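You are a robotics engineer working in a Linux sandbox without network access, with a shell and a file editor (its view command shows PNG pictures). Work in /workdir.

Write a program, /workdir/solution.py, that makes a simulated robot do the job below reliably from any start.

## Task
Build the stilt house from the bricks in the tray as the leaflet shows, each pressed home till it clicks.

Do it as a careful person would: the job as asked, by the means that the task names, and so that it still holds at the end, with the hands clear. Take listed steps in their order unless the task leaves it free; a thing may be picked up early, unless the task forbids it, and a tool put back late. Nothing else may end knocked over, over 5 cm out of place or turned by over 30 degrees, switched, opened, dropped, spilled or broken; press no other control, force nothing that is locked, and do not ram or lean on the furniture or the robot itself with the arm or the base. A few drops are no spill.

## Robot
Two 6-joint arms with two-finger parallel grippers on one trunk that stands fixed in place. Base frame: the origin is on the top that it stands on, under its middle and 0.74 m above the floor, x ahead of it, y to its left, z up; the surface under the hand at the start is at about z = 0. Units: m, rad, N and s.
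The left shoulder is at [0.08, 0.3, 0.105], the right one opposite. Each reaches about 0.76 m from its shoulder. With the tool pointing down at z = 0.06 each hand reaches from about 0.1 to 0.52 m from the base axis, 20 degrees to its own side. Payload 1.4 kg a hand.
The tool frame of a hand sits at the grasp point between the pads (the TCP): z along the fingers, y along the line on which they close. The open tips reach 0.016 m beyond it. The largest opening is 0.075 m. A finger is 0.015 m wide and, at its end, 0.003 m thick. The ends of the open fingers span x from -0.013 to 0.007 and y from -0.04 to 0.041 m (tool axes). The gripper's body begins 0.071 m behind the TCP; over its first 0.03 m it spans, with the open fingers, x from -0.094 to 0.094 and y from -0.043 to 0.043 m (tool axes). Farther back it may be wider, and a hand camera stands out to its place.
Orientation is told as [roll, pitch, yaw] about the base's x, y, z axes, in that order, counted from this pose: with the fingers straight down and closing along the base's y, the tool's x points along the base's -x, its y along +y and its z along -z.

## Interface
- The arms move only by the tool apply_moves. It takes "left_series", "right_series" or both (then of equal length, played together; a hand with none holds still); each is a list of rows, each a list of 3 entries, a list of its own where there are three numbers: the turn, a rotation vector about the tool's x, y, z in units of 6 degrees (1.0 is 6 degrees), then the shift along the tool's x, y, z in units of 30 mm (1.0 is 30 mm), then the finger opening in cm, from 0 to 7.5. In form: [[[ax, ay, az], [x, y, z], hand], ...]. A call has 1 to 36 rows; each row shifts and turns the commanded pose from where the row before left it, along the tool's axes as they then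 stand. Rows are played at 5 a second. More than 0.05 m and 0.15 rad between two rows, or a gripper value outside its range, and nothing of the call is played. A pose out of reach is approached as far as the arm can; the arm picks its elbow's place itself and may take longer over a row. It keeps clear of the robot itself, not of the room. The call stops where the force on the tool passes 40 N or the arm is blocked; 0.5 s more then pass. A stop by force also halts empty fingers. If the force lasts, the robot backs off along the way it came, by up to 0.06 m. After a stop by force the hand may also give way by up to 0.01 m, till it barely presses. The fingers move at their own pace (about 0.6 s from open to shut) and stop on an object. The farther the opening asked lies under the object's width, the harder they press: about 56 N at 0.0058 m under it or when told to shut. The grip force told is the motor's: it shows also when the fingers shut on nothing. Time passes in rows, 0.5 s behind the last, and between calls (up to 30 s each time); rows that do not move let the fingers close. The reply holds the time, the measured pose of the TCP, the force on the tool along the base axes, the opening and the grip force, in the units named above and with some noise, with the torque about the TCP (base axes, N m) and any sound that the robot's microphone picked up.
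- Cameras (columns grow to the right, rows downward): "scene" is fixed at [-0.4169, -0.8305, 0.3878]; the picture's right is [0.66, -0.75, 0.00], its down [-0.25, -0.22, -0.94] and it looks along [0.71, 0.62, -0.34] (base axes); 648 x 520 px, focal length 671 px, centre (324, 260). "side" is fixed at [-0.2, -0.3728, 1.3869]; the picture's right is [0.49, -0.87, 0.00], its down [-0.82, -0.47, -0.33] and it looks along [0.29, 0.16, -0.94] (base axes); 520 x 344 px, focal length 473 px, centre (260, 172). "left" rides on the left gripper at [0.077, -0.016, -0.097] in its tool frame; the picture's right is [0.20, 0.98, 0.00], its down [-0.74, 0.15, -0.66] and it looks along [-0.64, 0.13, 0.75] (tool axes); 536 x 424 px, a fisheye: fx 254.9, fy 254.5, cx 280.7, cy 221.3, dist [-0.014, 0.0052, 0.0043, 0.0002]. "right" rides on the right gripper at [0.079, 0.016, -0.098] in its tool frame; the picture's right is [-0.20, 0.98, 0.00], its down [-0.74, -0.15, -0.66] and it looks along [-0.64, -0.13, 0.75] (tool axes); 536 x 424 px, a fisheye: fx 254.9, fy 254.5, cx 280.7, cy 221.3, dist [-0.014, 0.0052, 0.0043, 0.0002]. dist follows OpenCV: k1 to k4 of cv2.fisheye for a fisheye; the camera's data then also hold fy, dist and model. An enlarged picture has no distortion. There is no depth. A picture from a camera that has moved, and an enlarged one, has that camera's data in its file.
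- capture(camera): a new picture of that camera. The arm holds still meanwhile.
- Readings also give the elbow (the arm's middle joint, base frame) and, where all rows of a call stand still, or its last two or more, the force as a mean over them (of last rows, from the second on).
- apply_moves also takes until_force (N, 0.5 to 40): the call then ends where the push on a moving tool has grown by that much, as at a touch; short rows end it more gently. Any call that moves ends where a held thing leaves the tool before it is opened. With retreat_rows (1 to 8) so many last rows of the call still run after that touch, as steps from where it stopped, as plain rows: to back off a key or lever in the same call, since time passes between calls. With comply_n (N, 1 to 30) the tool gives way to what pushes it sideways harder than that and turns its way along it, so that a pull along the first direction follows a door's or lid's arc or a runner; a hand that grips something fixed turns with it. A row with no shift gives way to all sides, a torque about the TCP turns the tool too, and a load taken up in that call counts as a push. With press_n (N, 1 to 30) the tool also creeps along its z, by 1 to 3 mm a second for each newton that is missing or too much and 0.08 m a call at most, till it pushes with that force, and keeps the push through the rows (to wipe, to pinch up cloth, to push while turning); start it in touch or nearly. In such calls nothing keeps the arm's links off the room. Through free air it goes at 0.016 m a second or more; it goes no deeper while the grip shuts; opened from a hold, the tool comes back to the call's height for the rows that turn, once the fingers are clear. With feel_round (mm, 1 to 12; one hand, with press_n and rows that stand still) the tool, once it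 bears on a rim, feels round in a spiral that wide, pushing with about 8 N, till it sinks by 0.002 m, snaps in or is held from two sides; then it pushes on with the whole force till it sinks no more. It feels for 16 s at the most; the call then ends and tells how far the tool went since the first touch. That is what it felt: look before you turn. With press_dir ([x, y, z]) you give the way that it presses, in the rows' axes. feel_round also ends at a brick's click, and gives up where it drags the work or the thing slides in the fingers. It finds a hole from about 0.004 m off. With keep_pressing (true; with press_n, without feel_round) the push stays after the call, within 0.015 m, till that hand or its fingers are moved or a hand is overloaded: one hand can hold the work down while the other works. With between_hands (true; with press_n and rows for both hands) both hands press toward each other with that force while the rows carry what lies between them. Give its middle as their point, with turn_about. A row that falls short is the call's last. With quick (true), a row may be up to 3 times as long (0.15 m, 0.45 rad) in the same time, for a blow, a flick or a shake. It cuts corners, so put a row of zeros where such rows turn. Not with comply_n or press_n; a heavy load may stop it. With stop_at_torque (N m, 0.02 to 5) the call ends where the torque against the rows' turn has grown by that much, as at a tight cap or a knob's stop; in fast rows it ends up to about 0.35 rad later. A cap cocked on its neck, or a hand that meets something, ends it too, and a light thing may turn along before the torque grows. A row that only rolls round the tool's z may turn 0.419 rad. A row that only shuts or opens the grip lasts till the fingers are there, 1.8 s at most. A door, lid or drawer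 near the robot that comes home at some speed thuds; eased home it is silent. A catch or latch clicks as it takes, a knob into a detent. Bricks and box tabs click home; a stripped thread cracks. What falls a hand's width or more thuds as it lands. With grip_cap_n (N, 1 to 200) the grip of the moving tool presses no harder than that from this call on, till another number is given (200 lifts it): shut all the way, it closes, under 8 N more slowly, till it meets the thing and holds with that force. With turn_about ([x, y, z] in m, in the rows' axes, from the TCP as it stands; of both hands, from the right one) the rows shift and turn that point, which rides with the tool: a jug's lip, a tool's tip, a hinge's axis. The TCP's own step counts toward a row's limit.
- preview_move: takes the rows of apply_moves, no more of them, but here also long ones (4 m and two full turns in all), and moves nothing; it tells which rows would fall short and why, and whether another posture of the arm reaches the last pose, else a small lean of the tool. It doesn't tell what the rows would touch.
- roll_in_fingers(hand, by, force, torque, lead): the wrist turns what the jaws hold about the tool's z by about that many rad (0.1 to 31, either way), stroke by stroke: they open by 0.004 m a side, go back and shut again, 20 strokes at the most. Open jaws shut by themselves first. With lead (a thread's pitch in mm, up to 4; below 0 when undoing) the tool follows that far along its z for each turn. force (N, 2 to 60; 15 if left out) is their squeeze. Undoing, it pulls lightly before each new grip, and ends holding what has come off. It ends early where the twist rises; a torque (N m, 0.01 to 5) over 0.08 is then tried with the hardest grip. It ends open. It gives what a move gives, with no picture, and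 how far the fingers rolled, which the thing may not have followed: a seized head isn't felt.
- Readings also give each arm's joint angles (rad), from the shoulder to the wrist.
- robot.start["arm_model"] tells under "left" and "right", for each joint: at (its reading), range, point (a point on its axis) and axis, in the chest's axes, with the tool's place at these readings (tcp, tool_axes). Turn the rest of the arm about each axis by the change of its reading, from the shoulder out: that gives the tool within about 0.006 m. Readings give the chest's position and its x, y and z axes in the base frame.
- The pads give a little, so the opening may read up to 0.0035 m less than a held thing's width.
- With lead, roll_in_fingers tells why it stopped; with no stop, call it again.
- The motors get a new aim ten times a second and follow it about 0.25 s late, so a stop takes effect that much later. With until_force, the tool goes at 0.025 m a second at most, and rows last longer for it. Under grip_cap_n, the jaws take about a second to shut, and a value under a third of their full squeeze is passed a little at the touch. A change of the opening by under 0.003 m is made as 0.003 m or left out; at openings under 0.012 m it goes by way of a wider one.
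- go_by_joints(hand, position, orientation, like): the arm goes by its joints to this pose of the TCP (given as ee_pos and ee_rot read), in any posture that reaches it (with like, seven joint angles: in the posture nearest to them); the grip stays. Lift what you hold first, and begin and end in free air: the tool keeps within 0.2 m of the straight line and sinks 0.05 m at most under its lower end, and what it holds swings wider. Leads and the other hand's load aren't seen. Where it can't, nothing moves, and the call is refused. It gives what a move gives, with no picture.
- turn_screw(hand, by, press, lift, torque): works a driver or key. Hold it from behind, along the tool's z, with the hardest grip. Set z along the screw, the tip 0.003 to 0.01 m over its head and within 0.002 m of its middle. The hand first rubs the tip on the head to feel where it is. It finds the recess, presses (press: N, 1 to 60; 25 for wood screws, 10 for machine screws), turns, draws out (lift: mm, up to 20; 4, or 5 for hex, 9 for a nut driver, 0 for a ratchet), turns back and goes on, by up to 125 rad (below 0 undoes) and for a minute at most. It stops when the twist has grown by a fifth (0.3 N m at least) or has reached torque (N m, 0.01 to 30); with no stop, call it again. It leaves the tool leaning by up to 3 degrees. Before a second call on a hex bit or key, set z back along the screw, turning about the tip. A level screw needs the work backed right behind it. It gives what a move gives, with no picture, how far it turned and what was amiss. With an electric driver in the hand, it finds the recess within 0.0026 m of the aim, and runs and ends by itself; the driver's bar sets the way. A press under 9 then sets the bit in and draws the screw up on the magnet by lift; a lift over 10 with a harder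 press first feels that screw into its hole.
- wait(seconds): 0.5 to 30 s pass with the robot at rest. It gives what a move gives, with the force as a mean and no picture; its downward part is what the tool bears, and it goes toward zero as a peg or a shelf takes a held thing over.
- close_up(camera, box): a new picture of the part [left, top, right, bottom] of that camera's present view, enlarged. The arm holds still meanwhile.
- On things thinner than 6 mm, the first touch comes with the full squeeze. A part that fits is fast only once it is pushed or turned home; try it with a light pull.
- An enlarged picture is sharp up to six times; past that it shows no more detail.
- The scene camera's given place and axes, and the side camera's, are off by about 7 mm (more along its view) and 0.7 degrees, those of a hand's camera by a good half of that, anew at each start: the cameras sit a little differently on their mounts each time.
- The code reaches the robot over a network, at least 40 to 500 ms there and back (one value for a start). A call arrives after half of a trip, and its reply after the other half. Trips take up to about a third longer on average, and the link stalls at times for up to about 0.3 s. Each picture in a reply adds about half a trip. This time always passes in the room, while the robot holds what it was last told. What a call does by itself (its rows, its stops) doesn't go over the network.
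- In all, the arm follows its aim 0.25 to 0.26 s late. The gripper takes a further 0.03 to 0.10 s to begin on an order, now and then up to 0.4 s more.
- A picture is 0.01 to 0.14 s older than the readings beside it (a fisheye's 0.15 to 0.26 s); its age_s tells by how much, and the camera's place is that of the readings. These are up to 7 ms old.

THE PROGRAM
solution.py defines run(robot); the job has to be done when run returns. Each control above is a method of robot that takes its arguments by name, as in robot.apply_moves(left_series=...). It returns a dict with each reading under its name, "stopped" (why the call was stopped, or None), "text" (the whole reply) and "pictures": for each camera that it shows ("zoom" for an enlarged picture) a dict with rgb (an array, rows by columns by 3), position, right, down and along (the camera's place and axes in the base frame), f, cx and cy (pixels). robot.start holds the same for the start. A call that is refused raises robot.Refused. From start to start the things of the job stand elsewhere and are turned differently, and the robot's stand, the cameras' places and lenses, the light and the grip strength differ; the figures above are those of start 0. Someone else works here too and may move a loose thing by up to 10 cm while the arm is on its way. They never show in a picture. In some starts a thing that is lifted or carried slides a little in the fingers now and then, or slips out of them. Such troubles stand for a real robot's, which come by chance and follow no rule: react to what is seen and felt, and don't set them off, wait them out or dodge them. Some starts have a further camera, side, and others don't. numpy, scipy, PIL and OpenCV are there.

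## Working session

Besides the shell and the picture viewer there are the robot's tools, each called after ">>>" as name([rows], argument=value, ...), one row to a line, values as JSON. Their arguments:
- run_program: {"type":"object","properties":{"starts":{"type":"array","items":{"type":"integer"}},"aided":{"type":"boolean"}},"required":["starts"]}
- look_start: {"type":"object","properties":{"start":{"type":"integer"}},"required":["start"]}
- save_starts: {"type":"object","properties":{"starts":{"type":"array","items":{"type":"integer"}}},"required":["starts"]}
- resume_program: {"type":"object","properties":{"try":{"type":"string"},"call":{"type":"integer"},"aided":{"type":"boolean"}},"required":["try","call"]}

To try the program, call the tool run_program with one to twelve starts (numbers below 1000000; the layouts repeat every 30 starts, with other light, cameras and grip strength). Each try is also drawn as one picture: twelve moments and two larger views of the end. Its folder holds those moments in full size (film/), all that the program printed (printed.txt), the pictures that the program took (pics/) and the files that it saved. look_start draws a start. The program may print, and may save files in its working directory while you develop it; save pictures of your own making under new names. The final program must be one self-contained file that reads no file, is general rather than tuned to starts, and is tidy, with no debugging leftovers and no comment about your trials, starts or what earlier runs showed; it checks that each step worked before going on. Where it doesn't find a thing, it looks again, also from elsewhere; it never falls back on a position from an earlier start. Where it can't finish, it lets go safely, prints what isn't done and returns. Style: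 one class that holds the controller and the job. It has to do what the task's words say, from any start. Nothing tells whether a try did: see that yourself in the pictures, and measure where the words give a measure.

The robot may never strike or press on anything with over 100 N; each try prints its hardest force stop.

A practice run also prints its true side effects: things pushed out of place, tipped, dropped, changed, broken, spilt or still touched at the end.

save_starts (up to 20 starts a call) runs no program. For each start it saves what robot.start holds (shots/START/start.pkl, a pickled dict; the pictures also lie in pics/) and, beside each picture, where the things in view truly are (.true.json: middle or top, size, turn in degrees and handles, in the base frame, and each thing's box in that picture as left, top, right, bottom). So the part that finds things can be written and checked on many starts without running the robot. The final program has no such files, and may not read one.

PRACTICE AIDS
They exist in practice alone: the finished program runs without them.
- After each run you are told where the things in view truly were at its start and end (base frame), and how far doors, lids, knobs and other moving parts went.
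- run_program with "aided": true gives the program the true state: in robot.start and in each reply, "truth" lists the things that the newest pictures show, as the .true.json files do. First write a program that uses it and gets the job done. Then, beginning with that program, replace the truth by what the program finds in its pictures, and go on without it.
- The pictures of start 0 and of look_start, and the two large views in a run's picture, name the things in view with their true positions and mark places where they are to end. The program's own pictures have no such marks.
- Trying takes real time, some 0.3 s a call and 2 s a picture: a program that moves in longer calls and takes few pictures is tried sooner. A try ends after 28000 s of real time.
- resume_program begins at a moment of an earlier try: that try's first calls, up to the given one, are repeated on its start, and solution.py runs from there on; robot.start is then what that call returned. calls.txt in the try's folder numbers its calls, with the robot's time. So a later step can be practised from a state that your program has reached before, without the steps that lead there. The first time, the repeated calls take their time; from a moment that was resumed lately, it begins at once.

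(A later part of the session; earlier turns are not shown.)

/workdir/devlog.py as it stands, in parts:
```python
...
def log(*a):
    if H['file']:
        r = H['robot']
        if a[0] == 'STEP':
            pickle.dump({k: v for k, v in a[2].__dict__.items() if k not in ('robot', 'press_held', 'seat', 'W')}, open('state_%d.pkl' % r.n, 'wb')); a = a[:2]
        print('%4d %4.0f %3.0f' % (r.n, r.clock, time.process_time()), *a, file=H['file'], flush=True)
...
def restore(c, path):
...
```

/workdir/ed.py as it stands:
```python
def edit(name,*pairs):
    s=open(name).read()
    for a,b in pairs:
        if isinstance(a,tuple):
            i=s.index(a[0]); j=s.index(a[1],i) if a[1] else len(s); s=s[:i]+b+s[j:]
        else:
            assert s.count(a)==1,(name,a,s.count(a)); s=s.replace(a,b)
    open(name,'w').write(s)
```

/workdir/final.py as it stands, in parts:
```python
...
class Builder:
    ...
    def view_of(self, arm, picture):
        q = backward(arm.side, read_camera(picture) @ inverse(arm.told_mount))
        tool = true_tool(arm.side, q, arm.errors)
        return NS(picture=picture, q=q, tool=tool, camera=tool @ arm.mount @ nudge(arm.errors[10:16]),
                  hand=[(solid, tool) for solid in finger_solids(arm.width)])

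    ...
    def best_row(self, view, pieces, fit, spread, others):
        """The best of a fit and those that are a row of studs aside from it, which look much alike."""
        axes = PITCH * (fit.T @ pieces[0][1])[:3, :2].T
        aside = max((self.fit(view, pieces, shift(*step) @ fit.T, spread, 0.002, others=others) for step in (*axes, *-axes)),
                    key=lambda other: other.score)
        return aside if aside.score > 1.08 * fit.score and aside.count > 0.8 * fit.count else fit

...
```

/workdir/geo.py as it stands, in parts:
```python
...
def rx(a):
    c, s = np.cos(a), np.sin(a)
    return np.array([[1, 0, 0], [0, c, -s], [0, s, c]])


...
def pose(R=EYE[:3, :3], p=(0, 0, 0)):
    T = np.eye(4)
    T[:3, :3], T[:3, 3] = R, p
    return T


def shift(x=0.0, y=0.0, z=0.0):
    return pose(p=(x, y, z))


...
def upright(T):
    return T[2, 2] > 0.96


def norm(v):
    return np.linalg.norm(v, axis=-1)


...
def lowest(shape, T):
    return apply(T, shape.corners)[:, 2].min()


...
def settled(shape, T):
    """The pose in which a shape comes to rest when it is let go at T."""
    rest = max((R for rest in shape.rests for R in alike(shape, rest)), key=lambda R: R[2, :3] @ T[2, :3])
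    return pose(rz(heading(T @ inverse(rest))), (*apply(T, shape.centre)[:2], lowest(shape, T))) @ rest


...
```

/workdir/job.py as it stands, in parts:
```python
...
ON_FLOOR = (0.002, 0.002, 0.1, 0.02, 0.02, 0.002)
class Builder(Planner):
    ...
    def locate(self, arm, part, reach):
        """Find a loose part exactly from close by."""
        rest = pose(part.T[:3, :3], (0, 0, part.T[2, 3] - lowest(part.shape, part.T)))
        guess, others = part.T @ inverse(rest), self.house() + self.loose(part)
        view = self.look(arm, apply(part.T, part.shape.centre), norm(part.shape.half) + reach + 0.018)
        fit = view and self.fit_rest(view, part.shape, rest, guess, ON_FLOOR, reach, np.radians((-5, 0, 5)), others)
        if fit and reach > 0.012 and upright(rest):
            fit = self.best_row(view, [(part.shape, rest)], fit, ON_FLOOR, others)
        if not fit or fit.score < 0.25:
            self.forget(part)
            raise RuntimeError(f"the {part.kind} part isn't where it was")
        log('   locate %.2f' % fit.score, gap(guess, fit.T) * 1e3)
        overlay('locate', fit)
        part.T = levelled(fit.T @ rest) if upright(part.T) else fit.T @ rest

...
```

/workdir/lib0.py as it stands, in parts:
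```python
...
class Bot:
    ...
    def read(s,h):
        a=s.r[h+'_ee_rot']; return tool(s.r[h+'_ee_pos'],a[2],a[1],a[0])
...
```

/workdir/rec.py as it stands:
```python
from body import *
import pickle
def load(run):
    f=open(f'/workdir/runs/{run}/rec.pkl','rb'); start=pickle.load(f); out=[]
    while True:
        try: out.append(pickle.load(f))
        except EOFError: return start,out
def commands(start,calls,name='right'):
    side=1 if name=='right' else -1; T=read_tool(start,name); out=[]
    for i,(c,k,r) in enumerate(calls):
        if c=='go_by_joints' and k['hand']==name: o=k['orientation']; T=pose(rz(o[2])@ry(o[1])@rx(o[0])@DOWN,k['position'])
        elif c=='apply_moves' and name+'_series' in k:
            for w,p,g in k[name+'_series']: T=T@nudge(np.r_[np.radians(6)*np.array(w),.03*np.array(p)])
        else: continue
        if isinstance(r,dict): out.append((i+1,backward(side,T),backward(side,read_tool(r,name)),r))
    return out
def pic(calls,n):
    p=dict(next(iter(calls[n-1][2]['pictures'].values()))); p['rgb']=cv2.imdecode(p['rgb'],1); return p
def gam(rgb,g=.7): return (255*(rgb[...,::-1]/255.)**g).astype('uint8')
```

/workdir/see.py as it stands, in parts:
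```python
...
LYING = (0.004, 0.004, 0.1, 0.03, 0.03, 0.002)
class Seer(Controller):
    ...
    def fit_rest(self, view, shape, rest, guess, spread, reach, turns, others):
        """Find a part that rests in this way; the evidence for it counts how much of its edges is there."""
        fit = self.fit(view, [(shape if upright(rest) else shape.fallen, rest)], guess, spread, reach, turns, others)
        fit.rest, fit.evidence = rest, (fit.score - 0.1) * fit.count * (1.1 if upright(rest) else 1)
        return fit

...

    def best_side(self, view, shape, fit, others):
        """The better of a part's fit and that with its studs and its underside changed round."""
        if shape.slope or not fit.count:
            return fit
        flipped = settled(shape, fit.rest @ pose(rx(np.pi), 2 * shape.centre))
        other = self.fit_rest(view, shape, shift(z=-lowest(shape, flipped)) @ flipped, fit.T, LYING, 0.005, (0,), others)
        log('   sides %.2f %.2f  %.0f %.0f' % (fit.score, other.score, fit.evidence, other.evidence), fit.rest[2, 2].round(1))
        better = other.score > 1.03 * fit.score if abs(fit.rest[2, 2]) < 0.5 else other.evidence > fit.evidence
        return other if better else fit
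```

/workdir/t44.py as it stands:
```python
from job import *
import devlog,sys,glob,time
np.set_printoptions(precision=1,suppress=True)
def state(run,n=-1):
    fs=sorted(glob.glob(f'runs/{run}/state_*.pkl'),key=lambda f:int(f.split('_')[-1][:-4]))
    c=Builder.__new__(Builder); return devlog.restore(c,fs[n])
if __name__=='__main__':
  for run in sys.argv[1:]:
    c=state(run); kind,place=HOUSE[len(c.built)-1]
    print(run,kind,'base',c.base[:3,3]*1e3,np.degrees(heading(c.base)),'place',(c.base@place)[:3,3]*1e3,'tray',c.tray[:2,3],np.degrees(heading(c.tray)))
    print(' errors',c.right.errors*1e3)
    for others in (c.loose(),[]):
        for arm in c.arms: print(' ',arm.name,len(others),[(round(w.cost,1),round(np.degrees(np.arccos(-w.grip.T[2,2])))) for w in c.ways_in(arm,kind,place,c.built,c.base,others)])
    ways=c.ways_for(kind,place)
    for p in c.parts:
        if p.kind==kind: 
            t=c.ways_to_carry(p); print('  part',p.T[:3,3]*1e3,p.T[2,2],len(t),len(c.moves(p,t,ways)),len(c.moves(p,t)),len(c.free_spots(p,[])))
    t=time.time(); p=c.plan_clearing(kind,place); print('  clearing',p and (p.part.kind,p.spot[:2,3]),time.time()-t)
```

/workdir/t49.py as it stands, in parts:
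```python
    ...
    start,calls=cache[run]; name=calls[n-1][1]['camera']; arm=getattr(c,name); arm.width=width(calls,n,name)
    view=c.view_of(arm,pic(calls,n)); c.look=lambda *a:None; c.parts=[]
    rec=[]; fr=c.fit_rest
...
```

```bash
cd /workdir && python3 - <<'EOF'
from ed import edit
edit('job.py',
(('''        if fit and reach > 0.012 and upright(rest):''','''        if not fit or fit.score < 0.25:'''),
'''        side = fit and self.best_side(view, part.shape, fit, others)
        turned = side is not fit
        if fit and reach > 0.012 and upright(rest):
            fit = self.best_row(view, [(part.shape, rest)], fit, ON_FLOOR, others)
        if turned and side.score > max(0.35, fit.score):
            part.T = side.T @ side.rest
            raise RuntimeError(f"the {part.kind} part lies the other way round")
'''))
EOF
cat > t50.py <<'EOF'
from t44 import *
from rec import load,pic
import see,re
def width(calls,n,name):
    for c in calls[n-1::-1]:
        if isinstance(c[2],dict) and name+'_width' in c[2]: return c[2][name+'_width']
out=[]
for run in sys.argv[1:]:
    start,calls=load(run); L=open(f'runs/{run}/log.txt').read().split('\n')
    for i,l in enumerate(L):
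        if ' STEP ' in l and 'PLAN' in L[i+1] and '(' in L[i+1]:
            c=Builder.__new__(Builder); devlog.restore(c,f'runs/{run}/state_{l.split()[0]}.pkl')
            xy=np.array([float(x) for x in re.findall(r'array\(\[([^\]]*)\]',L[i+1])[-1].split(',')])/1e3
            part=min(c.parts,key=lambda p:norm(p.T[:2,3]-xy)); ns=[]
            for m in L[i+2:i+14]:
                if 'TROUBLE' in m or 'PLAN' in m: break
                if ' locate ' in m: ns.append(int(m.split()[0]))
            for n,reach in zip(ns,(0.014,0.01)):
                name=calls[n-1][1]['camera']; arm=getattr(c,name); arm.width=width(calls,n,name)
                view=c.view_of(arm,pic(calls,n)); c.look=lambda *a:view; got=[]
                see.log=lambda *a:got.append(a)
                try: c.locate(arm,part,reach); err=''
                except RuntimeError as e: err=str(e)
                if got:
                    w=got[0][0].split(); r=float(w[4])/max(1,float(w[3])); out.append((r,run[-3:],n,part.kind,got[0][0],float(got[0][1]),err))
out.sort(reverse=True); print(len(out))
for o in out[:12]: print('%.2f'%o[0],*o[1:])
EOF
(timeout 560 python3 t50.py 031_start161 031_start154 031_start157 031_start163 028_start139 > o1.txt 2>&1 &  timeout 560 python3 t50.py 031_start165 031_start170 031_start152 028_start147 028_start148 028_start145 > o2.txt 2>&1; wait); cat o1.txt o2.txt
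```

```text
116
1.24 161 528 black    sides 0.41 0.38  113 140 -1.0 
1.08 161 530 black    sides 0.43 0.37  121 131 -1.0 
0.95 154 395 yellow    sides 0.41 0.40  155 147 1.0 
0.90 139 401 yellow    sides 0.48 0.45  189 170 1.0 
0.89 139 339 white    sides 0.53 0.50  218 194 1.0 
0.89 139 403 yellow    sides 0.49 0.46  196 174 1.0 
0.88 161 427 yellow    sides 0.47 0.44  187 165 1.0 
0.88 157 526 black    sides 0.41 0.46  152 134 1.0 
0.88 154 429 yellow    sides 0.61 0.57  257 226 1.0 
0.87 139 438 yellow    sides 0.43 0.39  107 93 0.0 
0.85 157 398 yellow    sides 0.54 0.49  220 188 1.0 
0.83 161 425 yellow    sides 0.49 0.44  196 163 1.0 
124
2.17 145 462 yellow    sides 0.25 0.44  76 165 1.0 the yellow part lies the other way round
1.37 165 349 white    sides 0.33 0.40  111 152 -1.0 the white part lies the other way round
1.25 145 464 yellow    sides 0.42 0.48  153 191 -1.0 the yellow part lies the other way round
1.12 165 347 white    sides 0.33 0.38  97 109 1.0 the white part lies the other way round
0.94 170 331 white    sides 0.37 0.36  133 125 1.0 
0.91 170 478 yellow    sides 0.50 0.48  199 181 1.0 
0.88 170 476 yellow    sides 0.51 0.48  207 183 1.0 
0.88 165 416 yellow    sides 0.49 0.45  195 171 1.0 
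0.86 165 414 yellow    sides 0.48 0.44  190 164 1.0 
0.86 170 333 white    sides 0.39 0.36  147 126 1.0 
0.85 148 449 yellow    sides 0.44 0.40  172 146 1.0 
0.83 147 383 white    sides 0.34 0.31  123 102 1.0 
```

```bash
cd /workdir && python3 - <<'EOF'
import cv2,numpy as np
cv2.imwrite('/workdir/v/a.jpg',np.hstack([cv2.imread('/workdir/runs/'+n+'_locate.jpg') for n in ('031_start165/0347','031_start165/0349','028_start145/0462')]))
EOF
awk '$1>=343 && $1<=360' runs/031_start165/log.txt | cut -c1-5,15-150;  awk '$1>=458 && $1<=466' runs/028_start145/log.txt | cut -c1-5,15-150
```

```text
 344    inspect 0.43 0.49 [-3.23  0.08  1.94  0.21 -0.18  0.44] house [-2.43  0.94  0.89  0.61]
 344 SET white 1 0.4
 344 STEP 8
 344 PLAN white ('white', 'right', 'direct', array([ 86.92, 102.87]), np.float64(2.3), 'lean 0')
 347    rows 0.33 0.28 376 330
 347    locate 0.33 [  0.3    0.29 -13.22  -0.27   5.84   3.92]
 349    locate 0.38 [ 1.42 -0.36 17.71  0.81  0.58  0.55]
 350    rehearse [-0.63  3.09  1.31 -1.7   0.55 -2.67]
 351    rehearse [ 3.13 -0.95 -2.3  -0.3  -1.15 -0.35]
 352    at grip [-0.41 -1.29  2.52 -0.56  0.48 -0.59]
 353    width 14.7 of 15.6 52.7
 356    held 0.43 [ 5.88 15.69 -8.62  0.54 -0.47 -0.28]
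 356    measure 0.51 off [10.03  7.68 -0.05  4.19  3.82 26.33] level 21.6 F2 house [ 1.35 -0.95 -0.79 -0.1 ]
 357    rehearse [ 3.96 -1.35 -0.84 -1.07  0.86  1.29]
 358    measure 0.51 off [-1.17  2.81 -0.75 -1.09 -0.45  7.79] level 3.2 F2 house [ 1.05  0.28 -0.48 -0.09]
 360    measure 0.51 off [-5.3  -2.08 -1.73  5.48  0.67  6.1 ] level 1.6 F11 house [-0.2  -0.46 -0.08 -0.03]
 459    inspect 0.43 0.48 [-1.23  0.64 -2.78 -0.25  0.08  0.17] house [ 4.89 -2.14  1.99  0.76]
 459 SET white 1 0.2
 459 STEP 9
 459 PLAN yellow ('yellow', 'right', 'direct', array([172.27, -29.48]), np.float64(2.4), 'lean 14')
 462    locate 0.25 [ 0.09  0.84 37.59  8.18 16.32  3.78]
 464    locate 0.47 [0.85 0.53 6.53 1.34 5.41 1.18]
 465    rehearse [-2.19 -0.48  0.51 -1.17  0.37 -1.63]
 466    rehearse [-0.6  -2.53 -1.49  1.31  0.76 -0.4 ]
```

View /workdir/v/a.jpg

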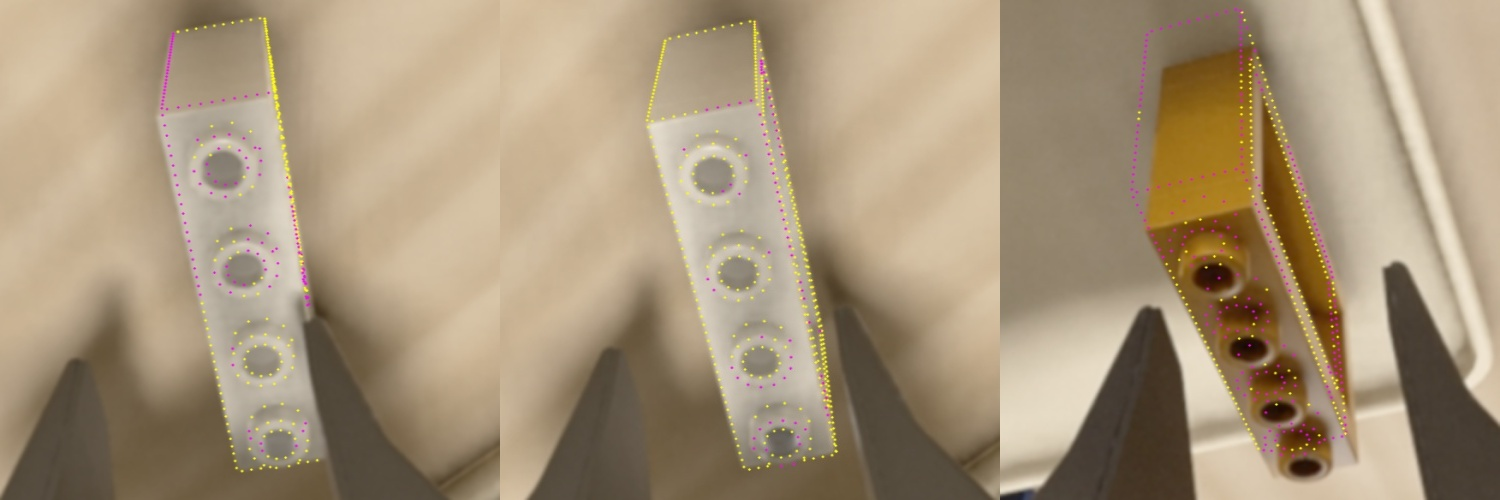

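```bash
cd /workdir && python3 - <<'EOF'
from ed import edit
edit('see.py',
(("    def best_side(self",None),'''    def best_side(self, view, shape, fit, others):
        """A part's fit, or a better one with its studs and its underside changed round if that is in doubt."""
        def flipped(fit):
            rest = settled(shape, fit.rest @ pose(rx(np.pi), 2 * shape.centre))
            return self.fit_rest(view, shape, shift(z=-lowest(shape, rest)) @ rest, fit.T, LYING, 0.005, (0,), others)

        if shape.slope or not fit.count or upright(fit.rest) and not self.doubt:
            return fit
        other = flipped(fit)
        merits = [one.score if abs(fit.rest[2, 2]) < 0.5 else one.evidence for one in (fit, flipped(other), other)]
        log('   sides %.2f %.2f  %.2f %.2f' % (fit.score, other.score, max(merits[:2]), merits[2]), fit.rest[2, 2].round(1))
        return other if merits[2] > 1.02 * max(merits[:2]) else fit
'''))
EOF
sed -i 's/c.look=lambda \*a:view; got=\[\]/c.look=lambda *a:view; got=[]; c.doubt=1/; s/max(1,float(w\[3\]))/max(.01,float(w[3]))/' t50.py; sed -i 's/c.parts=\[\]$/c.parts=[]; c.doubt=1/' t49.py
(timeout 560 python3 t49.py > o1.txt 2>&1 &  timeout 560 python3 t50.py 031_start165 031_start170 031_start154 028_start145 > o2.txt 2>&1; wait); cut -c1-90 o1.txt; head -6 o2.txt
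awk '$1>=322 && $1<=420' runs/031_start170/log.txt | grep -v "rehearse\|locate\|rows" | cut -c1-5,15-150
```

```text
   sides 0.54 0.47  0.54 0.47 0.0
031_start152 517 yellow -> [-0.  1. -0.] [-0. -1. -0.] 0.54 [(1, 0.22, 59), (0, 0.43, 169)
   sides 0.58 0.49  0.59 0.49 0.0
031_start152 523 yellow -> [ 0.  1. -0.] [-0. -1. -0.] 0.58 [(1, 0.15, 21), (0, 0.19, 32),
   sides 0.60 0.54  0.61 0.54 0.0
031_start152 525 yellow -> [ 0.  1. -0.] [-0. -1. -0.] 0.60 [(1, 0.34, 128), (0, 0.3, 75),
   sides 0.45 0.48  179.42 185.21 1.0
031_start152 539 yellow -> [ 0.  0. -1.] [ 0.  0. -1.] 0.48 [(1, 0.45, 175), (-1, 0.48, 18
   sides 0.44 0.52  172.33 202.69 1.0
031_start152 541 yellow -> [ 0.  0. -1.] [ 0.  0. -1.] 0.52 [(1, 0.44, 169), (-1, 0.52, 20
   sides 0.38 0.43  140.67 120.30 1.0
031_start161 102 black -> [-0. -0.  1.] [-0.  0.  1.] 0.38 [(1, 0.38, 140), (0, 0.19, 41),
   sides 0.38 0.40  138.81 112.15 1.0
031_start161 528 black -> [-0.  0.  1.] [0. 0. 1.] 0.38 [(1, 0.38, 139), (0, 0.25, 78), (-
   sides 0.56 0.37  158.90 127.67 -1.0
031_start161 577 black -> [ 0. -0. -1.] [ 0.  0. -1.] 0.56 [(1, 0.37, 127), (0, 0.22, 47),
   sides 0.41 0.29  114.61 96.59 -1.0
031_start161 622 black -> [ 0. -0. -1.] [ 0. -0. -1.] 0.41 [(1, 0.28, 90), (0, 0.17, 29), 
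   sides 0.22 0.42  54.76 94.71 1.0
031_start161 748 black -> [-0.  0. -1.] [ 0.  0. -1.] 0.42 [(1, 0.22, 49), (0, 0.27, 46), 
031_start150 193 red -> [0. 0. 1.] [0. 0. 1.] 0.40 [(1, 0.4, 116), (0, 0.24, 41), (0, 0.14
83
1.33 165 349 white    sides 0.33 0.40  114.59 152.30 -1.0 the white part lies the other way round
1.06 165 347 white    sides 0.33 0.38  102.93 108.71 1.0 the white part lies the other way round
0.87 165 416 yellow    sides 0.49 0.45  195.11 170.72 1.0 
0.87 154 429 yellow    sides 0.61 0.57  260.79 226.33 1.0 
0.86 165 414 yellow    sides 0.48 0.44  189.99 163.72 1.0 
 322    measure 0.54 off [-1.16 -1.08  0.93 -0.09 -0.19  2.91] level -1.6 F11 house [ 0.36 -0.41 -0.1   0.41]
 323    push 6 None [2.5, 0.9, 11.4] [-0.03, -0.01, -0.04] tilt [ 0.85  1.17 -0.71 -0.82 -0.5  -1.39]
 324    push 12 click [0.1, -0.1, 15.0] [0.06, -0.16, 0.02] tilt [ 2.81  0.19  1.29 -1.15 -1.22  1.5 ]
 325    push 0 None [-1.2, -1.0, -1.2] [-0.01, 0.01, 0.0] tilt [-2.18  1.13  1.31 -0.12 -0.33 -0.09]
 328    inspect 0.41 0.51 [-6.28 -0.99  1.78  0.07 -0.28  0.36] house [-2.13 -0.96 -0.67  0.78]
 328 SET white 1 0.4
 328 STEP 8
 328 PLAN white ('white', 'right', 'direct', array([107.03, 123.14]), np.float64(4.2), 'lean 14')
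 336    at grip [-3.85  0.94 -0.66  0.4   0.54 -0.13]
 337    width 14.8 of 15.6 53.4
 340    held 0.45 [-24.46   3.85   1.88   1.2   -0.17  -1.1 ]
 340    measure 0.55 off [ 24.63 -10.27   5.74  -5.9   -2.35  28.59] level 23.8 F2 house [ 0.67  0.39 -0.42 -0.17]
 343    measure 0.54 off [ 0.72  4.42 -0.68 -0.5  -1.62  9.01] level 4.4 F3 house [ 3.6  -0.71  1.09 -0.25]
 345    measure 0.53 off [-0.03  1.82  0.24 -5.61 -3.48  4.6 ] level 0.1 F12 house [-0.69  0.2  -0.37 -0.16]
 347    measure 0.53 off [-0.26  1.31  4.34  0.43 -0.02  2.9 ] level -1.6 F9 house [ 0.29  0.08  0.07 -0.03]
 348    push 6 None [-0.4, 0.7, 11.0] [0.04, 0.03, 0.06] tilt [ 0.27  1.44 -4.54 -0.64 -0.4  -1.41]
 349    push 12 None [0.4, -0.3, 16.2] [0.07, -0.16, 0.06] tilt [ 0.68  3.41 -2.63  0.25 -0.65  1.58]
 350    measure 0.52 off [-0.4   0.42  3.97  0.37 -0.03  0.31] level -4.2 F16 house [-0.86 -0.69 -1.05 -0.81]
 351    push 18 None [-0.6, -0.3, 20.8] [0.08, -0.33, 0.05] tilt [ 4.12  5.33 -4.64  0.88 -0.42  2.15]
 352    measure 0.51 off [-0.73  0.79  3.95  0.34 -0.01  0.29] level -4.2 F21 house [ 1.07 -0.47 -0.04 -0.6 ]
 353    push 18 None [-4.6, -2.6, 20.5] [0.17, -0.61, 0.09] tilt [ 4.99 12.17 -4.81  3.91 -2.9   1.4 ]
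 354    push 18 pop, click [2.0, -0.1, 22.6] [0.08, 0.12, 0.06] tilt [ 3.84  5.34 -1.72 -0.35  0.76  3.86]
 355    push 18 None [-0.8, -2.4, 20.9] [0.17, -0.15, 0.11] tilt [ 0.18  1.4  -4.53 -1.72 -2.8   2.73]
 356    push 18 None [-3.9, -0.3, 21.5] [0.16, -0.37, 0.01] tilt [ 4.89  3.44 -1.69  3.58  0.93  1.44]
 357    push 24 None [-1.7, 0.0, 26.0] [0.17, -0.23, 0.04] tilt [ 9.88 18.96 -5.05  3.89 -1.72  6.76]
 358    measure 0.48 off [-2.85  3.71  3.61  0.08  0.12  0.04] level -4.5 F26 house [-2.32 -2.37 -1.74 -4.76]
 359    push 24 None [-2.6, -1.5, 26.1] [0.21, -0.31, 0.1] tilt [ 9.38 23.83 -7.13  6.13 -3.49  5.56]
 360    push 24 None [1.6, 1.1, 26.5] [0.12, -0.05, 0.02] tilt [ 9.67 12.19 -1.93  0.43  0.14  7.11]
 361    push 24 None [-0.6, -2.2, 23.9] [0.23, -0.23, 0.12] tilt [ 6.48 15.   -6.85  1.5  -3.7   7.28]
 362    push 24 None [-4.0, -0.3, 25.4] [0.17, -0.38, -0.05] tilt [11.59 15.15 -2.03  5.75  0.55  5.91]
 363    push 29 None [-0.8, 0.4, 30.0] [0.19, -0.21, -0.01] tilt [ 9.89 17.98 -5.02  4.18 -1.82  7.1 ]
 364    measure 0.48 off [-3.49  3.17  3.11  0.13  0.09 -0.13] level -4.7 F30 house [ 1.18 -0.21 -0.09 -0.29]
 365    push 29 None [-4.3, -2.8, 30.4] [0.28, -0.61, 0.08] tilt [13.43 27.74 -6.32  7.17 -3.77  6.26]
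 366    push 29 None [2.2, 1.7, 30.8] [0.17, -0.18, 0.0] tilt [11.39 15.09 -3.    0.99 -0.04  7.81]
 367    push 29 None [-0.1, -1.9, 31.2] [0.21, -0.25, 0.06] tilt [ 6.45 16.94 -6.9   2.03 -3.69  7.88]
 368    push 29 None [-5.3, -0.6, 29.0] [0.31, -0.62, -0.02] tilt [14.27 19.02 -3.14  6.78  0.26  6.51]
 369    push 33 None [-0.2, -0.7, 34.5] [0.27, -0.23, 0.06] tilt [11.82 20.92 -5.12  4.17 -1.79  7.63]
 370    push 0 None [-0.8, -0.3, 0.5] [0.07, 0.02, 0.02] tilt [-1.23 -4.4  -2.46 -0.06 -0.17  0.89]
 371    held 0.46 [-18.77  -3.53   1.75   1.03  -0.14  -1.39]
 371    measure 0.51 off [-5.47 -3.82  2.25  0.32 -0.18 -0.04] level -4.6 F0 house [-0.32  0.27 -0.36  0.6 ]
 374    inspect 0.46 0.52 [-0.58 -2.48 -0.01  0.16 -0.06 -0.03] house [-3.21  0.11 -0.78  0.06]
 378    push 6 None [1.2, 0.0, 10.9] [0.02, 0.08, -0.01] tilt [ 3.    7.04 -2.12  0.75 -0.52 -1.3 ]
 379    push 12 None [0.2, -0.4, 15.8] [0.0, 0.04, 0.02] tilt [ 4.94  8.01 -2.12  1.24 -0.73 -0.49]
 380    push 18 None [-0.6, 0.2, 23.2] [0.03, -0.04, -0.03] tilt [ 8.83 13.86 -2.16  2.43 -1.83  0.48]
 381    push 18 None [-0.2, -1.0, 22.4] [0.03, -0.04, 0.02] tilt [ 9.28 18.79 -4.12  4.45 -3.27 -0.81]
 382    push 18 None [1.3, 0.8, 22.1] [0.0, -0.03, -0.05] tilt [ 7.18  7.97 -1.17  0.33  0.41  1.79]
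 383    push 18 None [1.2, 0.0, 23.4] [0.03, -0.05, 0.03] tilt [ 6.02  7.02 -6.03  0.58 -3.83  1.42]
 384    push 18 None [-3.1, 1.1, 22.6] [-0.03, -0.07, -0.08] tilt [12.31 10.   -0.23  4.    0.56  0.17]
 385    push 24 None [1.3, 1.5, 27.3] [0.03, -0.06, -0.01] tilt [14.21 21.68 -4.2   4.06 -2.13  4.23]
 386    push 24 None [-3.3, -1.5, 26.3] [0.06, -0.1, 0.02] tilt [15.84 26.57 -5.22  7.38 -4.19  3.66]
 387    push 24 None [2.0, 1.4, 28.7] [0.0, -0.03, 0.02] tilt [13.79 12.88 -2.21  1.16 -0.08  5.1 ]
 388    push 24 None [0.0, -1.4, 26.5] [0.08, -0.12, 0.06] tilt [12.8  12.87 -6.09  1.91 -4.02  4.72]
 389    push 24 None [-2.2, 0.6, 26.7] [-0.01, -0.08, -0.07] tilt [18.63 18.77 -2.29  6.71 -0.05  3.77]
 390    push 29 None [1.1, 0.4, 32.4] [0.04, -0.06, -0.01] tilt [18.54 21.69 -2.3   4.34 -2.73  4.57]
 391    push 29 None [-2.9, -1.4, 30.6] [0.06, -0.13, -0.01] tilt [19.55 29.51 -6.28  7.54 -4.48  4.04]
 392    push 29 None [2.5, 2.0, 34.1] [-0.03, -0.1, -0.04] tilt [16.71 13.85 -2.23  1.7  -0.28  5.29]
 393    push 29 None [0.1, -1.4, 32.2] [0.02, -0.15, 0.01] tilt [11.02 14.8  -5.1   2.55 -4.14  5.3 ]
 394    push 29 None [-2.9, 0.0, 30.9] [0.03, -0.13, -0.03] tilt [18.63 18.77 -2.29  7.02 -0.15  4.21]
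 395    push 33 None [-1.2, -0.7, 35.4] [0.06, -0.17, -0.02] tilt [18.57 19.73 -2.28  4.65 -2.94  5.  ]
 396    push 0 None [-1.8, -0.8, 1.6] [0.0, -0.01, -0.04] tilt [ 1.59 -3.73 -0.18  0.34 -0.64 -2.07]
 398    inspect 0.44 0.52 [ 0.45 -1.61  0.75  0.07 -0.02 -0.  ] house [ 1.77 -0.77  0.33  0.11]
 402    push 6 None [-0.4, -0.2, 9.2] [0.06, -0.02, 0.03] tilt [ 1.82 -1.44  1.75 -0.31 -0.38 -0.02]
 403    push 12 None [2.6, 1.0, 17.5] [-0.03, 0.03, 0.01] tilt [ 3.72  0.52  2.73 -0.34 -0.47  0.9 ]
 404    push 18 None [-0.2, 0.4, 22.2] [0.0, 0.04, 0.0] tilt [ 4.74  0.54  1.73 -0.45 -0.57  1.39]
 405    push 18 None [-2.6, -1.3, 21.8] [0.07, -0.12, -0.04] tilt [ 9.5  12.32  0.59  2.37 -3.12  1.5 ]
 406    push 18 None [1.8, 1.0, 22.9] [0.03, 0.06, 0.01] tilt [  0.04 -13.21   3.81  -3.46   1.36   1.77]
 407    push 18 None [-1.7, -2.7, 21.0] [0.07, 0.01, 0.01] tilt [ -0.04 -10.25   1.79  -3.26  -3.48   1.29]
 408    push 18 None [-2.9, -0.2, 21.4] [0.01, -0.06, -0.03] tilt [6.71 0.54 4.72 1.92 1.1  1.4 ]
 409    push 24 None [-1.2, -0.9, 28.6] [0.09, -0.02, -0.03] tilt [ 8.57  5.42  2.66  0.29 -1.48  3.13]
 410    push 24 None [-2.3, -2.4, 26.1] [0.08, -0.11, -0.01] tilt [12.35 14.29  1.54  2.43 -3.01  3.42]
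 411    push 24 None [0.7, 0.4, 28.4] [0.03, -0.05, 0.0] tilt [ 4.82 -4.4   3.76 -2.74  0.56  2.94]
 412    push 24 None [-1.9, -2.4, 26.8] [0.12, 0.0, 0.02] tilt [ 2.88 -4.36 -0.24 -2.82 -3.58  3.44]
 413    push 24 None [-3.0, 0.4, 26.9] [0.04, -0.06, -0.05] tilt [9.59 5.45 4.66 1.46 0.9  3.13]
 414    push 29 None [-1.2, -0.4, 31.2] [0.0, 0.0, 0.0] tilt [13.42 12.3   1.55  0.29 -1.68  6.69]
 415    push 29 None [-3.6, -2.0, 29.8] [0.06, -0.12, -0.06] tilt [18.11 24.08  1.33  3.21 -4.02  6.7 ]
 416    push 29 None [2.0, 0.6, 33.1] [0.04, 0.02, -0.01] tilt [10.55  3.47  3.67 -2.74  0.97  6.61]
 417    push 29 None [-2.8, -3.6, 29.8] [0.12, -0.04, 0.0] tilt [ 9.6   5.43 -0.34 -2.14 -4.08  6.72]
 418    push 29 None [-2.9, 0.2, 31.2] [0.03, -0.1, -0.02] tilt [15.32 14.27  4.5   2.75  0.3   6.72]
 419    push 33 None [1.2, -0.2, 36.2] [0.07, -0.02, -0.03] tilt [15.28 14.27  3.5   0.07 -1.88  7.1 ]
 420    push 0 None [1.1, 0.9, 0.5] [-0.04, -0.04, 0.02] tilt [-0.17 -1.48  3.76 -0.1  -1.09 -0.83]
```

```bash
cd /workdir && ls && wc -l geo.py arm.py body.py see.py plan.py job.py final.py solution.py
```

```text
__pycache__
arm.py
body.py
build.py
clicks.py
dbg.py
dev.py
devlog.py
devrun.py
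ed.py
ev.sh
exp2.py
exp3.py
exp4.py
exp5.py
final.py
final_032.py
geo.py
heard.py
job.py
kin.py
lay.py
lg.sh
lib0.py
lv.py
mm.py
ms.sh
o1.txt
o2.txt
off.py
old19
p1.txt
p2.txt
pics
plan.py
prev2.pkl
q.py
q2.py
q3.py
q4.py
rec.py
replay.py
runs
see.py
sh.py
shots
solution.py
start0
t1.py
t10.py
t11.py
t12.py
t13.py
t14.py
t15.py
t16.py
t17.py
t18.py
t19.py
t2.py
t20.py
t21.py
t22.py
t23.py
t24.py
t25.py
t26.py
t27.py
t28.py
t29.py
t3.py
t30.out
t30.py
t31.py
t32.py
t33.py
t34.py
t35.py
t36.py
t37.py
t38.py
t39.py
t4.py
t40.py
t41.py
t42.py
t43.py
t44.py
t45.py
t46.py
t47.py
t48.py
t49.py
t5.py
t50.py
t6.py
t7.py
t8.py
t9.py
tools_sheet.py
v
vis.py
   601 geo.py
   113 arm.py
   215 body.py
   121 see.py
   268 plan.py
   624 job.py
  1870 final.py
  1870 solution.py
  5682 total
```

```bash
cd /workdir && cat arm.py
```

```text
from geo import *

# ---------------------------------------------------------------- arms

JOINT_RANGE = np.array([(-2.583, -1.536, 0.035, -1.536, 0.035, -2.059), (3.019, 2.059, 3.054, 1.536, 3.107, 2.059)])
SHOULDER, UPPER_ARM, FOREARM = np.array([0.02, 0, 0.105]), 0.264, np.array([-0.06, 0, 0.245])
WRIST, HAND = 0.074, np.array([0.044, 0, 0.1663])
# How far a joint's command has to lead its link for each N m of load.
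GIVE = 1 / np.array([80, 80, 80, 10, 10, 10]) + (0.001, 0.001, 0.001, 0.003, 0.003, 0)
# By how much friction keeps each joint behind its command, running down and running up.
LAG = 1e-3 * np.array([(-5, -22, -12, -11, -11, -11), (6, 15, 14, 9, 13, 12)])
# The finest turn and shift that a row can ask for.
GRAIN = np.repeat((np.radians(0.01), 1e-4), 3)
# Guesses and spreads of an arm's errors: six joint offsets, the give of four joints under the
# arm's weight, the camera's turn and shift on its mount, and the turn and shift of the arm's foot.
ERROR_GUESS = np.r_[np.zeros(6), 0.001, 0.002, 0.022, 0.02, np.zeros(6), 0, -0.012, np.zeros(4)]
ERROR_SPREAD = np.r_[0.02, 0.02, 0.02, 0.05, 0.04, 0.07, 0.001, 0.002, 0.005, 0.01, [0.005] * 3, [0.0005] * 3,
                     0.01, 0.01, 0.001, 0.01, 0.01, 0.003]


def foot(side):
    return np.array([0.06, -0.3 * side, 0])


def links(side, q):
    """Where the shoulder, the elbow and the wrist's two joints are, and the tool's pose."""
    turn, pitch = rz(side * q[0]), np.cumsum(q[1:4])
    chain = [SHOULDER, ry(pitch[0])[:, 2] * UPPER_ARM, ry(pitch[1]) @ FOREARM, ry(pitch[2])[:, 2] * WRIST]
    joints = np.cumsum(chain, 0) @ turn.T + foot(side)
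    R = turn @ ry(pitch[2] - np.pi) @ rx(side * (np.pi / 2 - q[4])) @ rz(-side * q[5]) @ DOWN
    return joints, pose(R, joints[3] + R @ HAND)


def forward(side, q):
    return links(side, q)[1]


def backward(side, T):
    """The joint angles for a tool pose, whatever their range, or None if it is too far."""
    wrist = T[:3, 3] - T[:3, :3] @ HAND - foot(side)
    turn = np.arctan2(wrist[1], wrist[0])
    M = rz(-turn) @ T[:3, :3] @ DOWN
    pitch, lean, roll = np.arctan2(M[0, 2], M[2, 2]), np.arcsin(-M[1, 2]), np.arctan2(M[1, 0], M[1, 1])
    out, up = np.hypot(*wrist[:2]) - SHOULDER[0] + WRIST * np.sin(pitch), wrist[2] - SHOULDER[2] + WRIST * np.cos(pitch)
    fore = np.hypot(FOREARM[0], FOREARM[2])
    bend = (out ** 2 + up ** 2 - UPPER_ARM ** 2 - fore ** 2) / (2 * UPPER_ARM * fore)
    if abs(bend) > 1:
        return None
    shoulder = np.arctan2(out, up) - np.arctan2(fore * np.sqrt(1 - bend ** 2), UPPER_ARM + fore * bend)
    elbow = np.arccos(bend) - np.arctan2(FOREARM[0], FOREARM[2])
    return np.array([side * turn, shoulder, elbow, pitch + np.pi - shoulder - elbow, np.pi / 2 - side * lean, -side * roll])


def joint_room(q):
    """How far the joints are from their ends and the elbow from being straight."""
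    return -1.0 if q is None else min((q - JOINT_RANGE[0]).min(), (JOINT_RANGE[1] - q).min(), q[2] - 0.45)


def own_room(side, q):
    """How far the hand is from where the robot stops it short of itself."""
    joints, tool = links(side, q)
    balls = apply(tool, [(-0.037, 0, -0.045), (0.084, 0.018 * side, -0.108)])
    rooms = [norm((joints[2] - foot(-side))[:2]) - 0.135]
    for start, run, radius in ((foot(side), (0, 0, 0.05), 0.077), (foot(-side), (0, 0, 0.05), 0.105),
                               (joints[0], joints[1] - joints[0], 0.04), ((-0.017, 0, 0), (0, 0, 0.1), 0.054)):
        along = np.clip((balls - start) @ run / np.dot(run, run), 0, 1)
        rooms.extend(norm(balls - start - np.outer(along, run)) - radius - (0.07, 0.016))
    return min(rooms)


def leverage(side, q, point):
    """The torques with which the joints push down by a newton through a point of the tool frame."""
    heights = [apply(forward(side, q + step), point)[2] for step in np.vstack([0 * q, 1e-4 * np.eye(6)])]
    return (heights[0] - np.array(heights[1:])) / 1e-4


def true_joints(side, q, errors):
    """The links' angles for the angles that the motors read."""
    joints, tool = links(side, q)
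    points = np.vstack([joints, apply(tool, (-0.04, 0, -0.11))]) @ rz(side * q[0])
    weights = np.array([0, 9.8, 4.9, 3.9, 7.8])
    torques = [weights[i:] @ (points[i:, 0] - points[i, 0]) for i in range(3)]
    torques.append(side * weights[3:] @ (points[3:, 1] - points[3, 1]))
    return q + errors[:6] + np.r_[0, torques * errors[6:10], 0]


def stand(side, errors):
    return shift(*foot(side)) @ nudge(errors[16:22]) @ shift(*-foot(side))


def true_tool(side, q, errors):
    return stand(side, errors) @ forward(side, true_joints(side, q, errors))


def joints_for(arm, T):
    """What the motors have to read for the tool to be truly at T, or None."""
    wanted = backward(arm.side, inverse(arm.stand) @ T)
    if wanted is None:
        return None
    q = wanted - arm.errors[:6]
    for _ in range(2):
        q = q + wanted - true_joints(arm.side, q, arm.errors)
    return q


def read_tool(reply, name):
    roll, pitch, yaw = reply[name + "_ee_rot"]
    return pose(rz(yaw) @ ry(pitch) @ rx(roll) @ DOWN, reply[name + "_ee_pos"])


def read_camera(picture):
    u, _, vt = np.linalg.svd(np.array([picture["right"], picture["down"], picture["along"]]).T)
    return pose(u @ vt, picture["position"])
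```

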